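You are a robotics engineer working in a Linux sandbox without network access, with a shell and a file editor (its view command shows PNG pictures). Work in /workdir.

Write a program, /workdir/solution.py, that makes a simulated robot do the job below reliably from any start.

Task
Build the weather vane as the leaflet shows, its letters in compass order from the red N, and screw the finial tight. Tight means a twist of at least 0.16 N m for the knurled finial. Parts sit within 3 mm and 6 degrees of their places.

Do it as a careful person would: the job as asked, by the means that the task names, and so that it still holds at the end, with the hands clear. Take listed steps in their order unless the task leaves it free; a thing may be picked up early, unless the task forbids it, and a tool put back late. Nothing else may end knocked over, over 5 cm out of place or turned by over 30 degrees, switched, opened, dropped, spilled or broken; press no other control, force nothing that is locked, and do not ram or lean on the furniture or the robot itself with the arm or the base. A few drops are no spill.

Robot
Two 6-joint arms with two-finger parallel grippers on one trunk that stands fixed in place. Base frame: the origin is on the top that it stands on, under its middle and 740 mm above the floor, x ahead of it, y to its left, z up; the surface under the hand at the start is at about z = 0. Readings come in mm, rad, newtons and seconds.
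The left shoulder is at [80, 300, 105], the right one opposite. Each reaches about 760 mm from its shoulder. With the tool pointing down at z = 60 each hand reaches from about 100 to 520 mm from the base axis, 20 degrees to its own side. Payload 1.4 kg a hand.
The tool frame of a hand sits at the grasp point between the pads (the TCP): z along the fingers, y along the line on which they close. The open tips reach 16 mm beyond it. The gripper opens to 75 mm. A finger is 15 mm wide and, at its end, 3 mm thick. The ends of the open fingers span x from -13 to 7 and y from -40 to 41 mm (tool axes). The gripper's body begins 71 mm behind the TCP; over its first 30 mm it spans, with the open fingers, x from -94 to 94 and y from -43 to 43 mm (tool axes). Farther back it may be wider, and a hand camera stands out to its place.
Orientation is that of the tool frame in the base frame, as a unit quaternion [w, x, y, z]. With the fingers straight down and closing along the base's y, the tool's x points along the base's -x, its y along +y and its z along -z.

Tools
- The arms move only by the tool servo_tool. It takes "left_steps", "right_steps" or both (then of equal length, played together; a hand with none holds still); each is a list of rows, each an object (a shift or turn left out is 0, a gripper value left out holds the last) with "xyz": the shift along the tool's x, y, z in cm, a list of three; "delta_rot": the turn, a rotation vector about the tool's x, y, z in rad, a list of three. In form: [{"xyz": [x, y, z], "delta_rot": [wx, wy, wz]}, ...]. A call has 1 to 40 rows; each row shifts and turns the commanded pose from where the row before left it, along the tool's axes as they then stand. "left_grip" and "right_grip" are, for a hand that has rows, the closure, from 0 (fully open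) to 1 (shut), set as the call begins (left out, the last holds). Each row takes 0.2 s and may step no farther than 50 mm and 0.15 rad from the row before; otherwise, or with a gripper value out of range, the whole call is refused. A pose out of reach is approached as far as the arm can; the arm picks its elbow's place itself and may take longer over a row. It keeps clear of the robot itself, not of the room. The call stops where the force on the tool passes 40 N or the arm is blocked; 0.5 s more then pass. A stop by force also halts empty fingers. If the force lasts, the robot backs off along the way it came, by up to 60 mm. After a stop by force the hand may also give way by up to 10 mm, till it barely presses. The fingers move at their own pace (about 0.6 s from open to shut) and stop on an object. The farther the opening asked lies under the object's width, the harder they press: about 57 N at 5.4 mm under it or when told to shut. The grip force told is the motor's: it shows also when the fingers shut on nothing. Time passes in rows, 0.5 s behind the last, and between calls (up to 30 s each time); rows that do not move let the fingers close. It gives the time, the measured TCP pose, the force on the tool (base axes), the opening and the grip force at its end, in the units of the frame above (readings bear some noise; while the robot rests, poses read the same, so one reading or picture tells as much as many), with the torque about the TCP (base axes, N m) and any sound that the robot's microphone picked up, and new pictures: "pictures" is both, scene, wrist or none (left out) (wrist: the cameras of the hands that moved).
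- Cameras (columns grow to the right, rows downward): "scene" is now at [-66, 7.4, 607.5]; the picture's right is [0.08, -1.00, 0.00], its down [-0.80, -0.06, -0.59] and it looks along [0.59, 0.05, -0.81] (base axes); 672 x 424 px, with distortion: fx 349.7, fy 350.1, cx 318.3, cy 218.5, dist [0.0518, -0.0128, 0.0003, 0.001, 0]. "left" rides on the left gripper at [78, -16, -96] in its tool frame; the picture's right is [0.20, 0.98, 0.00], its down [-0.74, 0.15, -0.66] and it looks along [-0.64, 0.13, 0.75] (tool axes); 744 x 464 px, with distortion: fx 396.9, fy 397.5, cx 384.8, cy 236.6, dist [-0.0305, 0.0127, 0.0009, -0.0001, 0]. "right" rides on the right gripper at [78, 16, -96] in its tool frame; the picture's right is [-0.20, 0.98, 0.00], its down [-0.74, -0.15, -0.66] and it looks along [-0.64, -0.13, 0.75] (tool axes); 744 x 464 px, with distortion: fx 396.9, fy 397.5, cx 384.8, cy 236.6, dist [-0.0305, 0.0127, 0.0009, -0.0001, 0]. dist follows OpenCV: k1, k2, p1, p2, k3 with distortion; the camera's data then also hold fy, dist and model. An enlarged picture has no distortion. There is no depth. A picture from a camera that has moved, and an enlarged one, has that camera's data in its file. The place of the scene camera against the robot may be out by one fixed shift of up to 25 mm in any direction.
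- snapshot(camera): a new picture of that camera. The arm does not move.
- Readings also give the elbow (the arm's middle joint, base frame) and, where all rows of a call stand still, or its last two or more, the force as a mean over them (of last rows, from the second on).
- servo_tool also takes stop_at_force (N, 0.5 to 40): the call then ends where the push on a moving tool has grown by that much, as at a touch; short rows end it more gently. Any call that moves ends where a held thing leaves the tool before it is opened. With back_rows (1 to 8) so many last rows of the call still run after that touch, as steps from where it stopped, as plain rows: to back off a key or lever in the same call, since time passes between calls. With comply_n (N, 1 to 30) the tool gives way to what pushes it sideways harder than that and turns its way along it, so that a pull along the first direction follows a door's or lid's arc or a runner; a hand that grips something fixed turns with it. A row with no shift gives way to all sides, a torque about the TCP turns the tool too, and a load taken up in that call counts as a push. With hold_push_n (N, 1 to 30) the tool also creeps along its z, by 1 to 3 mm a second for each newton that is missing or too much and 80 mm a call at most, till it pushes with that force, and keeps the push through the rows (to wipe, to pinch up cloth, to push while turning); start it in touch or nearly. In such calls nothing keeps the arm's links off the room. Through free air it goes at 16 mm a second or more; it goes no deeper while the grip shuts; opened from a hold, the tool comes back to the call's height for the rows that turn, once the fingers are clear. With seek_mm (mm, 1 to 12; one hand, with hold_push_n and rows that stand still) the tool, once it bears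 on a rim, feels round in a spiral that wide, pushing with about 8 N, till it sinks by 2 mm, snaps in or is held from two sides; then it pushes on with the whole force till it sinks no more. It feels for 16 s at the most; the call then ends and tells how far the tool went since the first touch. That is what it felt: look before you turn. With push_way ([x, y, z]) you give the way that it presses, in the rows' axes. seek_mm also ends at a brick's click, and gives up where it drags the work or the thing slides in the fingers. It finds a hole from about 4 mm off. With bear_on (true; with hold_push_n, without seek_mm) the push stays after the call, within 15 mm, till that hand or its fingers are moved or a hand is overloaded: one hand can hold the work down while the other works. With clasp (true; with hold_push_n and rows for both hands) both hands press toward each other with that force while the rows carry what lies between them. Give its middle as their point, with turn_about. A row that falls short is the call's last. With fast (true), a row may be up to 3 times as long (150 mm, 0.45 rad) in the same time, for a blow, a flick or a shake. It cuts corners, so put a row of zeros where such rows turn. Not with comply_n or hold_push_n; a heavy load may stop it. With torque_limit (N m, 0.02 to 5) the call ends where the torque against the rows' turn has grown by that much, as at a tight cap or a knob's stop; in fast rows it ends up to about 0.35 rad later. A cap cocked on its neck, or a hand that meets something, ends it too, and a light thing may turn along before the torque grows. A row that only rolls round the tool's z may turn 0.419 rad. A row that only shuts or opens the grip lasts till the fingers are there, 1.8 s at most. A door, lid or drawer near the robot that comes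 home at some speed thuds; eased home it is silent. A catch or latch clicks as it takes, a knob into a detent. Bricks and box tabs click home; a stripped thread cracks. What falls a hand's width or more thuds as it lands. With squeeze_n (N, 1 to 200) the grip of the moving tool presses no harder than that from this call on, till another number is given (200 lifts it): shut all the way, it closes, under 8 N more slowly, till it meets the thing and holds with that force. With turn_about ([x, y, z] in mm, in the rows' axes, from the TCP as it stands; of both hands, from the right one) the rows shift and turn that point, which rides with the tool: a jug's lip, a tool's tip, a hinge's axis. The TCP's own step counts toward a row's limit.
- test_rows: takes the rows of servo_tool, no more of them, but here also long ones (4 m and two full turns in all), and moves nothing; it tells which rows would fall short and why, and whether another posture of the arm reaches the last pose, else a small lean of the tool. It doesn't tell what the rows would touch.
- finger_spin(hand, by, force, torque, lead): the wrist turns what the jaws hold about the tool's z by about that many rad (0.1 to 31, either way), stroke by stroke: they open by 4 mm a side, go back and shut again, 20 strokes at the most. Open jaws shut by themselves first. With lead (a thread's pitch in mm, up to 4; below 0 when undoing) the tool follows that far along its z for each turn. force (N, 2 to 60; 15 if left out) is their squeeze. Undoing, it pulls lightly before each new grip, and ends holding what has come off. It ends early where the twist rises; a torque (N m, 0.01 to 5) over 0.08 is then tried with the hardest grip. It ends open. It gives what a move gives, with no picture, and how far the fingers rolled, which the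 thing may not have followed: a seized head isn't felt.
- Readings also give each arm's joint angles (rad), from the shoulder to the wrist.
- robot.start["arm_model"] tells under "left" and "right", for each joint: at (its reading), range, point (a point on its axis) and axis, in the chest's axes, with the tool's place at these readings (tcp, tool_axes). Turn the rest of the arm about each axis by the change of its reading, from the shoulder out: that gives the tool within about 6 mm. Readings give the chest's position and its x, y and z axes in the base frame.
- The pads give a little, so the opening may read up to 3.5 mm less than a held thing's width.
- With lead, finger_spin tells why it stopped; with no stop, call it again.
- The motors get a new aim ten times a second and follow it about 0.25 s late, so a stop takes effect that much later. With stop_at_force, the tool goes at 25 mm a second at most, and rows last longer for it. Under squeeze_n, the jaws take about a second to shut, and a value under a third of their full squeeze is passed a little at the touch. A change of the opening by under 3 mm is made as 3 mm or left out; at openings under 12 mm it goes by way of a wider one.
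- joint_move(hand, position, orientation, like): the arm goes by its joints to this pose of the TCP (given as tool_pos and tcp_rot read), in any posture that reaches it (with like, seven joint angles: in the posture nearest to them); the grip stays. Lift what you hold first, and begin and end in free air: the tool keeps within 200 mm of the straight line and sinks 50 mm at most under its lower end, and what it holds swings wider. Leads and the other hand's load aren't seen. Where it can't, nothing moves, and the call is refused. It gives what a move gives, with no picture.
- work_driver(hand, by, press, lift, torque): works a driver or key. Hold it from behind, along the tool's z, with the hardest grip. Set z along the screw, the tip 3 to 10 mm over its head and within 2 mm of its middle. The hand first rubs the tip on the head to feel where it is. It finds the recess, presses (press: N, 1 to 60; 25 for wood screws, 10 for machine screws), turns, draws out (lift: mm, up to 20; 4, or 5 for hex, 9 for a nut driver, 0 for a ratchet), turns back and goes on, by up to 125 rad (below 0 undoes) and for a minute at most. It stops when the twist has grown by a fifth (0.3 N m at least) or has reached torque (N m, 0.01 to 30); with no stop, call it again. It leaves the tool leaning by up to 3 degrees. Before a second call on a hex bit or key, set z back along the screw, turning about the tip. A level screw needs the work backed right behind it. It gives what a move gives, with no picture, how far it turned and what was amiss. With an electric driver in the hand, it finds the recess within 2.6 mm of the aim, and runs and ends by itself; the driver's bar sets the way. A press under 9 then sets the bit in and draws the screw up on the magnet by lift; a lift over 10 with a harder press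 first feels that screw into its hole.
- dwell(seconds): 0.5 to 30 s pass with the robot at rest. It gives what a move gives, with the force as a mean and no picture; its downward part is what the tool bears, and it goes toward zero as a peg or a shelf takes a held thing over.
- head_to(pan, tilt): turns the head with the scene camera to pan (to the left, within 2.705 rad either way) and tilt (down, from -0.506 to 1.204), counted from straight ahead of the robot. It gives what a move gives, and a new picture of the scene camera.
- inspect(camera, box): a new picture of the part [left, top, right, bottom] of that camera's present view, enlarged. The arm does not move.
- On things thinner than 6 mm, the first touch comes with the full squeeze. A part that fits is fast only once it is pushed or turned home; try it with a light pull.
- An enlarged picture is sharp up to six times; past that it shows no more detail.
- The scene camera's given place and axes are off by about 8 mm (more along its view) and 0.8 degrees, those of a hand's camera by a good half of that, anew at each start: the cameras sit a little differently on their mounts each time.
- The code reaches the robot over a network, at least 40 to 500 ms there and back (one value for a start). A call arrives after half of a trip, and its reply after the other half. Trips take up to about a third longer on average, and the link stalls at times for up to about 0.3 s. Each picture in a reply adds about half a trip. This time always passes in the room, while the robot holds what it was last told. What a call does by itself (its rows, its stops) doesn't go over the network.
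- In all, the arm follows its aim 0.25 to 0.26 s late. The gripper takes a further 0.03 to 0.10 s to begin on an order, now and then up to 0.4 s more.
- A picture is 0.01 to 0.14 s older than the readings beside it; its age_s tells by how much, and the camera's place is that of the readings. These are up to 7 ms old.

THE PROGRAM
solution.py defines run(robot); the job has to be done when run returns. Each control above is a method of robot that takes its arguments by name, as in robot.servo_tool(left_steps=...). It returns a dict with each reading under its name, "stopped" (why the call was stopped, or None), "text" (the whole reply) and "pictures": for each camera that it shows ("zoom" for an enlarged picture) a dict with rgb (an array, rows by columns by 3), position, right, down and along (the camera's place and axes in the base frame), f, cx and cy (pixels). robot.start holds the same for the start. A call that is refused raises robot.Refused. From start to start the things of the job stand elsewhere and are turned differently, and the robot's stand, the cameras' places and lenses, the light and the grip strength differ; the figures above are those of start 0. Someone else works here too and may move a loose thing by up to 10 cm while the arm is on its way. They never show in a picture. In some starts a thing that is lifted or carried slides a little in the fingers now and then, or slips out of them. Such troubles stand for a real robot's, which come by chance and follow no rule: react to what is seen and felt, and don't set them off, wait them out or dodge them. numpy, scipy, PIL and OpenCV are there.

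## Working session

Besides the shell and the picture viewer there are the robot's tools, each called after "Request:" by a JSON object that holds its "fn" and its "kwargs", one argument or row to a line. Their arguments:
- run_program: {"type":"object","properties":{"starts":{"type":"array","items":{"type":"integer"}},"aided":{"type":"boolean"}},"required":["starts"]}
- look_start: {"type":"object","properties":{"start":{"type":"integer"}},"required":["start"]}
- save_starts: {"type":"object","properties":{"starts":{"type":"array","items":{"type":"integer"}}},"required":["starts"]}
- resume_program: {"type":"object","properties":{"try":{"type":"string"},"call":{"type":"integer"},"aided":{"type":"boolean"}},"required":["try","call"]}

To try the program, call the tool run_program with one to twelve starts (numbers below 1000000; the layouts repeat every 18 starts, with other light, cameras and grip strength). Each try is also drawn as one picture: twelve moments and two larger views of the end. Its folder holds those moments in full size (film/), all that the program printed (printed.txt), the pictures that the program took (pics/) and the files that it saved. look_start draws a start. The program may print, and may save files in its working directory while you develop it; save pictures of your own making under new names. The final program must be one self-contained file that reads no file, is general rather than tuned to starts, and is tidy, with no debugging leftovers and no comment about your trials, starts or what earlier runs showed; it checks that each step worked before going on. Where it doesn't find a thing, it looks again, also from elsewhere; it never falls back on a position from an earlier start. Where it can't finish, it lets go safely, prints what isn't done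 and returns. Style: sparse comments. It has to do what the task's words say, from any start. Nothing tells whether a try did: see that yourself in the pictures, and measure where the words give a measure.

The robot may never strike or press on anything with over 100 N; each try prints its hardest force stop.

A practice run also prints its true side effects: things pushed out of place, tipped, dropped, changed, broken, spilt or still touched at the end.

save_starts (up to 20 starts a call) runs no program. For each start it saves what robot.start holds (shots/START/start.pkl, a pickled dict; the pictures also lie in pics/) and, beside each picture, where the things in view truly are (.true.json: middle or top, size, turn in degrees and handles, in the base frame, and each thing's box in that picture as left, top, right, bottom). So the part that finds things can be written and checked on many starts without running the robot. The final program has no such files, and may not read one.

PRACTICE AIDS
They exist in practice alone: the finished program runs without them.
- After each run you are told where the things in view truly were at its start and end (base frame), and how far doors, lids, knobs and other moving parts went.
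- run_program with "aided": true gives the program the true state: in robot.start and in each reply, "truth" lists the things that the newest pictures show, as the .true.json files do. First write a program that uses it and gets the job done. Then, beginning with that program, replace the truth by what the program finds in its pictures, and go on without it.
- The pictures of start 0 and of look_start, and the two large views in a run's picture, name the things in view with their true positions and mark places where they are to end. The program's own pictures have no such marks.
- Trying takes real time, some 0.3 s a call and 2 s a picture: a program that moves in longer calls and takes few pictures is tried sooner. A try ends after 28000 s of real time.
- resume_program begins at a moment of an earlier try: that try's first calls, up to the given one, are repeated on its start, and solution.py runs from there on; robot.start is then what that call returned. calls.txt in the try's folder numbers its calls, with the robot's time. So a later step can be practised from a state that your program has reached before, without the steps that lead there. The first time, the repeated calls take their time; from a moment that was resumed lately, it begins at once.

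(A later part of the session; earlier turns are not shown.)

View /tmp/m.png

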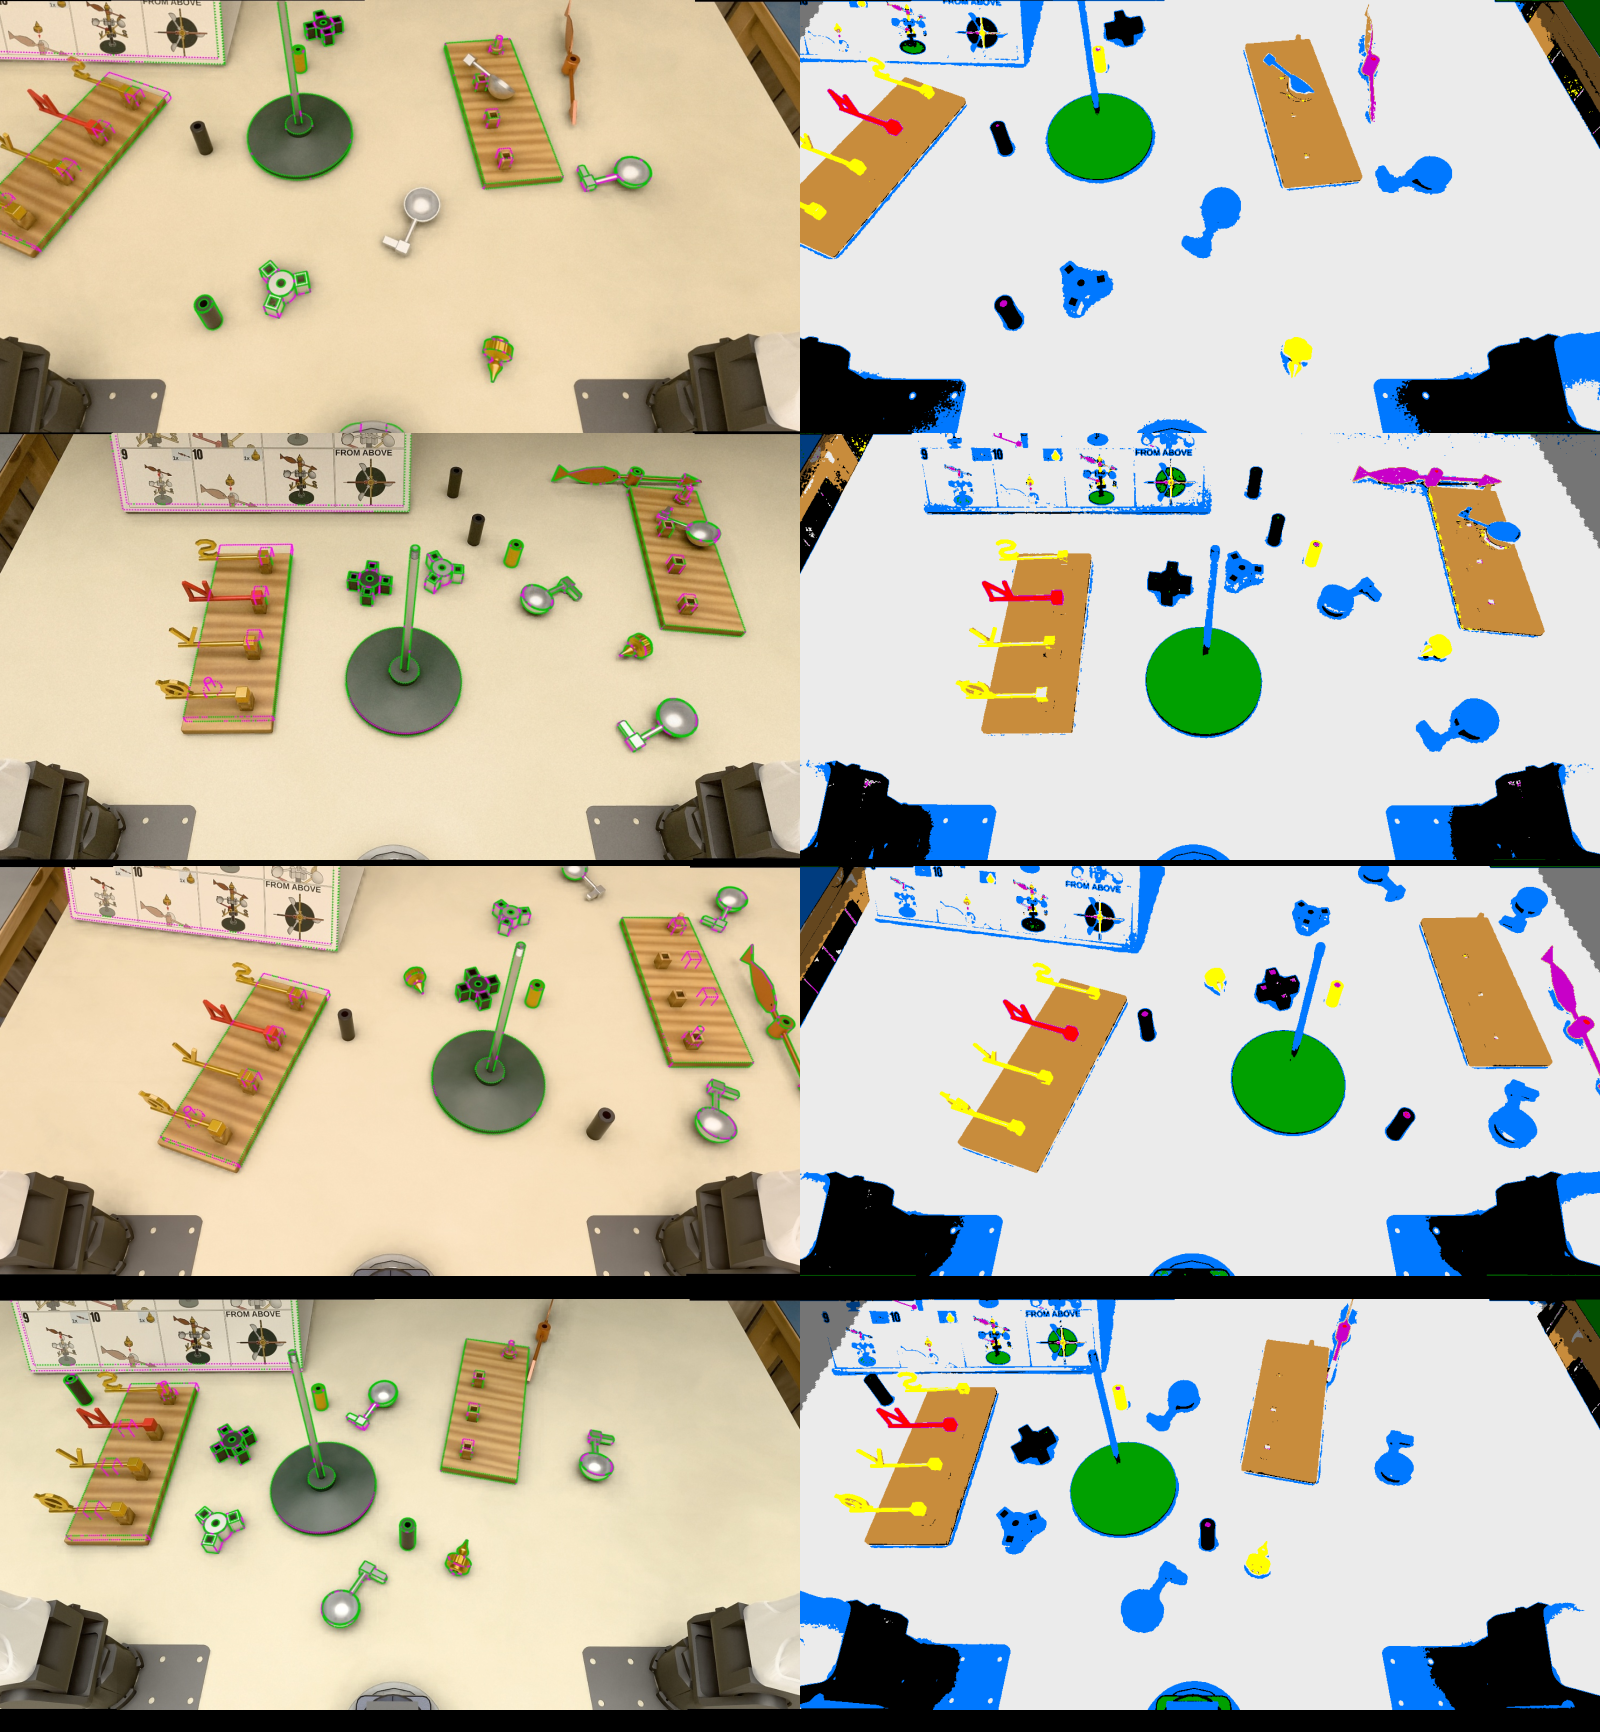

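```bash
cd /workdir && ls && wc -l src/*.py dev/*.py && cat build.sh && cat src/a_kin.py src/b_solid.py
```

```text
bak
build.sh
dev
pics
runs
shots
solution.py
src
start0
survey
sv
   160 src/a_kin.py
   114 src/b_solid.py
   159 src/c_parts.py
   155 src/d_hand.py
   253 src/e_fit.py
   197 src/f_rig.py
   262 src/g_find.py
    51 src/h_bench.py
   165 src/i_plan.py
   199 src/j_work.py
    12 dev/an4.py
     9 dev/an5.py
    17 dev/d1.py
    26 dev/d2.py
    23 dev/d3.py
    30 dev/d4.py
    31 dev/d5.py
    11 dev/d6.py
    20 dev/e1.py
    12 dev/e2.py
    25 dev/e3.py
    18 dev/e4.py
    27 dev/e5.py
    12 dev/e6.py
    24 dev/e7.py
    12 dev/g1.py
    24 dev/g2.py
    24 dev/g3.py
    28 dev/g4.py
    40 dev/g5.py
    70 dev/geo.py
    53 dev/hooks.py
     9 dev/mont.py
    18 dev/ov1.py
    38 dev/p1.py
     8 dev/r1.py
    13 dev/s1.py
     7 dev/s2.py
     6 dev/s3.py
     8 dev/s4.py
     9 dev/s5.py
     8 dev/sh.py
     3 dev/sub.py
     9 dev/t2.py
    13 dev/t_kin.py
    62 dev/vis.py
    49 dev/xlib.py
  2523 total
#!/bin/bash
cd /workdir
if [ "$1" = final ]; then cat src/*.py | grep -v '#dbg$' > solution.py; else cat src/*.py dev/hooks.py "$@" > solution.py; fi
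"""Builds the weather vane: sleeves, hubs, letters, cups and fish go onto the mast, then the finial is screwed tight."""
import math
import numpy as np
import cv2
from scipy import ndimage
from scipy.spatial import ConvexHull, cKDTree
from scipy.spatial.transform import Rotation as Rot

EX, EY, EZ = np.eye(3)
PI, DEG = math.pi, math.pi / 180
SIDE = {'left': 1.0, 'right': -1.0}
OTHER = {'left': 'right', 'right': 'left'}


# ---------------------------------------------------------------- geometry (poses are 4x4, singly or in stacks)

def vec(*a):
    return np.array(a, float)


def norm(v):
    return float(np.linalg.norm(v))


def unit(v):
    v = np.asarray(v, float)
    return v / (np.linalg.norm(v, axis=-1, keepdims=True) + 1e-12)


def wrap(a, period=2 * PI):
    return (a + period / 2) % period - period / 2


def rot(v):
    return cv2.Rodrigues(np.asarray(v, float).reshape(3, 1))[0]


def rotvec(R):
    return Rot.from_matrix(R).as_rotvec()


def spin(axis, a):
    R, i, j = np.zeros(np.shape(a) + (3, 3)), (axis + 1) % 3, (axis + 2) % 3
    R[..., axis, axis] = 1
    R[..., i, i] = R[..., j, j] = np.cos(a)
    R[..., j, i] = np.sin(a)
    R[..., i, j] = -R[..., j, i]
    return R


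def rx(a):
    return spin(0, a)


def ry(a):
    return spin(1, a)


def rz(a):
    return spin(2, a)


def pose(p=(0, 0, 0), R=np.eye(3)):
    T = np.zeros(np.broadcast_shapes(np.shape(p)[:-1], np.shape(R)[:-2]) + (4, 4))
    T[..., :3, :3], T[..., :3, 3], T[..., 3, 3] = R, p, 1
    return T


def inv(T):
    R = np.swapaxes(T[..., :3, :3], -1, -2)
    return pose(-(R @ T[..., :3, 3:])[..., 0], R)


def apply(T, P):
    if T.ndim == 2:
        return np.asarray(P, float) @ T[:3, :3].T + T[:3, 3]
    return np.asarray(P, float) @ np.swapaxes(T[:, :3, :3], 1, 2) + T[:, None, :3, 3]


def shifted(T, d):
    return pose(T[..., :3, 3] + d, T[..., :3, :3])


def turning(R, about):
    return pose(about - R @ about, R)


def tool_rot(azimuth, lean=0.0, roll=0.0):
    """Fingers down, swung out by lean toward azimuth, then rolled about their own axis."""
    return rz(azimuth) @ ry(PI - lean) @ rz(roll)


def heading(v):
    return np.arctan2(v[..., 1], v[..., 0])


def between(A, B, n):
    """n + 1 poses on the straight way from A to B."""
    t = np.linspace(0, 1, n + 1)[:, None]
    R = A[:3, :3] @ Rot.from_rotvec(t * rotvec(A[:3, :3].T @ B[:3, :3])).as_matrix()
    return pose(A[:3, 3] + t * (B[:3, 3] - A[:3, 3]), R)


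def apart(A, B):
    return norm(A[:3, 3] - B[:3, 3]), norm(rotvec(A[:3, :3].T @ B[:3, :3]))


def grid(*axes):
    return [a.ravel() for a in np.meshgrid(*axes, indexing='ij')]


# ---------------------------------------------------------------- arm kinematics

BASE = {hand: vec(60, 300 * s, 0) for hand, s in SIDE.items()}
SHOULDER_R, SHOULDER_Z = 20.0, 104.9
UPPER, FORE, FORE_BEND, WRIST = 264.05, 252.25, 0.2400, 73.9
TCP_IN_WRIST = vec(44.0, 0.0, 166.35)
Q_LOW = vec(-2.583, -1.536, FORE_BEND + 0.2, -1.536, -1.536, -2.059)
Q_HIGH = vec(2.583, 2.059, 3.054, 1.536, 1.536, 2.059)


def arm_points(hand, q):
    """Shoulder, elbow, wrist pitch joint, the wrist's pose before its yaw and roll, and the tool's pose."""
    q0, q1, q2, q3, q4, q5 = np.moveaxis(q, -1, 0)
    A = rz(q0)
    s = BASE[hand] + A @ vec(SHOULDER_R, 0, SHOULDER_Z)
    e = s + (A @ ry(q1))[..., 2] * UPPER
    w = e + (A @ ry(q1 + q2 - FORE_BEND))[..., 2] * FORE
    H = A @ ry(q1 + q2 + q3)
    c = w + H[..., 2] * WRIST
    R = H @ rx(q4) @ rz(q5)
    return s, e, w, pose(c, H), pose(c + R @ TCP_IN_WRIST, R)


def fk(hand, q):
    return arm_points(hand, q)[4]


def ik(hand, T):
    """Joint angles; a pose out of reach gets an elbow angle beyond its range."""
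    R = T[..., :3, :3]
    c = T[..., :3, 3] - R @ TCP_IN_WRIST - BASE[hand]
    q0 = heading(c)
    M = rz(-q0) @ R
    pitch = wrap(np.arctan2(M[..., 0, 2], M[..., 2, 2]) - 2.6) + 2.6
    r = np.hypot(c[..., 0], c[..., 1]) - SHOULDER_R - WRIST * np.sin(pitch)
    z = c[..., 2] - SHOULDER_Z - WRIST * np.cos(pitch)
    b = np.arccos(np.clip((r * r + z * z - UPPER ** 2 - FORE ** 2) / (2 * UPPER * FORE), -1, 1))
    q1 = np.arctan2(r, z) - np.arctan2(FORE * np.sin(b), UPPER + FORE * np.cos(b))
    q2 = b + FORE_BEND
    q4 = -np.arcsin(np.clip(M[..., 1, 2], -1, 1))
    return np.stack([q0, q1, q2, pitch - q1 - q2, q4, np.arctan2(M[..., 1, 0], M[..., 1, 1])], -1)


def joint_margin(q):
    """Angle to the nearest joint limit; near the wrist's lock and the base's axis it counts for less."""
    margin = np.minimum(q - Q_LOW, Q_HIGH - q).min(-1)
    pitch = q[..., 1:4].sum(-1)
    out = SHOULDER_R + UPPER * np.sin(q[..., 1]) + FORE * np.sin(q[..., 1] + q[..., 2] - FORE_BEND) + WRIST * np.sin(pitch)
    return np.minimum(np.minimum(margin, 1.3 - abs(q[..., 4])), (out - 40) / 300)


# ---------------------------------------------------------------- solids

class Piece:
    """A convex piece: its planes, and its edges with the normals on either side."""

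    def __init__(self, points):
        points = np.asarray(points, float)
        hull = ConvexHull(points)
        self.points = points[hull.vertices]
        self.planes = hull.equations[np.unique(np.round(hull.equations, 4), axis=0, return_index=True)[1]]
        self.centre = (self.points.min(0) + self.points.max(0)) / 2
        self.radius = float(np.linalg.norm(self.points - self.centre, axis=1).max())
        f, k = np.nonzero(hull.neighbors > np.arange(len(hull.simplices))[:, None])
        na, nb = hull.equations[f, :3], hull.equations[hull.neighbors[f, k], :3]
        bent = (na * nb).sum(1) < 0.99995
        a, b = points[hull.simplices[f, (k + 1) % 3]], points[hull.simplices[f, (k + 2) % 3]]
        self.edges = a[bent], b[bent], na[bent], nb[bent]

    def depth(self, P):
        return (P @ self.planes[:, :3].T + self.planes[:, 3]).max(1)


def box(centre, size, R=np.eye(3)):
    corners = np.array([(x, y, z) for x in (-1, 1) for y in (-1, 1) for z in (-1, 1)]) * size / 2
    return Piece(corners @ R.T + centre)


def ring(r, z, n):
    a = np.arange(n) * 2 * PI / n
    r = r * (1 + 0.25 * (PI / n) ** 2)
    return np.c_[r * np.cos(a), r * np.sin(a), np.full(n, float(z))]


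def lathe(profile, n=32, T=np.eye(4)):
    return Piece(apply(T, np.vstack([ring(r, z, n) for r, z in profile])))


def rod(x0, x1, z, r):
    return lathe([(r, x0), (r, x1)], 20, pose((0, 0, z), ry(PI / 2)))


def plate(outline, thick):
    return Piece([(x, y, z) for x, z in outline for y in (-thick / 2, thick / 2)])


def stroke(a, b, width, thick):
    a, b = vec(*a), vec(*b)
    t = unit(b - a)
    n = vec(-t[1], t[0]) * width / 2
    return plate([a - n, a + n, b + n, b - n], thick)


class Solid:
    """Convex pieces, plus outlines (points, normal) drawn on their faces, such as the mouths of holes."""

    def __init__(self, pieces, marks=(), step=1.2):
        self.pieces = pieces
        self.points = np.vstack([p.points for p in pieces])
        self.centre = (self.points.min(0) + self.points.max(0)) / 2
        self.radius = float(np.linalg.norm(self.points - self.centre, axis=1).max())
        sets = [p.edges + (np.full(len(p.edges[0]), i),) for i, p in enumerate(pieces)]
        for loop, n in marks:
            loop = np.asarray(loop, float)
            owner = int(np.argmin([abs(p.depth(loop).max()) for p in pieces]))
            n = np.tile(n, (len(loop), 1))
            sets.append((loop, np.roll(loop, 1, 0), n, n, np.full(len(loop), owner)))
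        a, b, na, nb, owner = (np.concatenate(x) for x in zip(*sets))
        length = np.linalg.norm(b - a, axis=1)
        count = np.maximum(1, np.round(length / step)).astype(int)
        e = np.repeat(np.arange(len(a)), count)
        s = (np.arange(len(e)) - np.repeat(np.cumsum(count) - count, count) + 0.5) / count[e]
        P = a[e] + (b - a)[e] * s[:, None]
        keep = np.ones(len(P), bool)
        for i, p in enumerate(pieces):
            keep &= (owner[e] == i) | (p.depth(P) > 0.05)
        e = e[keep]
        self.P, self.tangent = P[keep], ((b - a) / length[:, None])[e]
        self.na, self.nb, self.owner, self.length = na[e], nb[e], owner[e], (length / count)[e]
        bend = (self.na * self.nb).sum(1)
        self.sharp = (bend < 0.75) | (bend > 0.99999)
        self.exact = np.ones(len(e), bool)
        self.da, self.db = (self.na * self.P).sum(1), (self.nb * self.P).sum(1)

    def edges_from(self, eye):
        """Indices of the edge points that face an eye, and which of them lie on the outline."""
        fa, fb = self.na @ eye > self.da, self.nb @ eye > self.db
        rim = fa != fb
        i = np.nonzero((rim | (self.sharp & fa)) & self.exact)[0]
        return i, rim[i]

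    def hides(self, eye, P, owner=None, grow=-0.05):
        hidden = np.zeros(len(P), bool)
        D = eye - P
        dd = (D * D).sum(1)

        def near(c, r):
            t = np.clip(((c - P) * D).sum(1) / dd, 0, 1)
            return ((P + D * t[:, None] - c) ** 2).sum(1) < (r + max(grow, 0)) ** 2

        if not near(self.centre, self.radius).any():
            return hidden
        for k, p in enumerate(self.pieces):
            test = near(p.centre, p.radius) & ~hidden
            if owner is not None:
                test &= owner != k
            i = np.nonzero(test)[0]
            if len(i):
                out = P[i] @ p.planes[:, :3].T + p.planes[:, 3] - grow
                rate = D[i] @ p.planes[:, :3].T + 1e-9
                t = -out / rate
                hidden[i] = np.where(rate < 0, t, 0).max(1) < np.where(rate > 0, t, 1).min(1)
        return hidden
```

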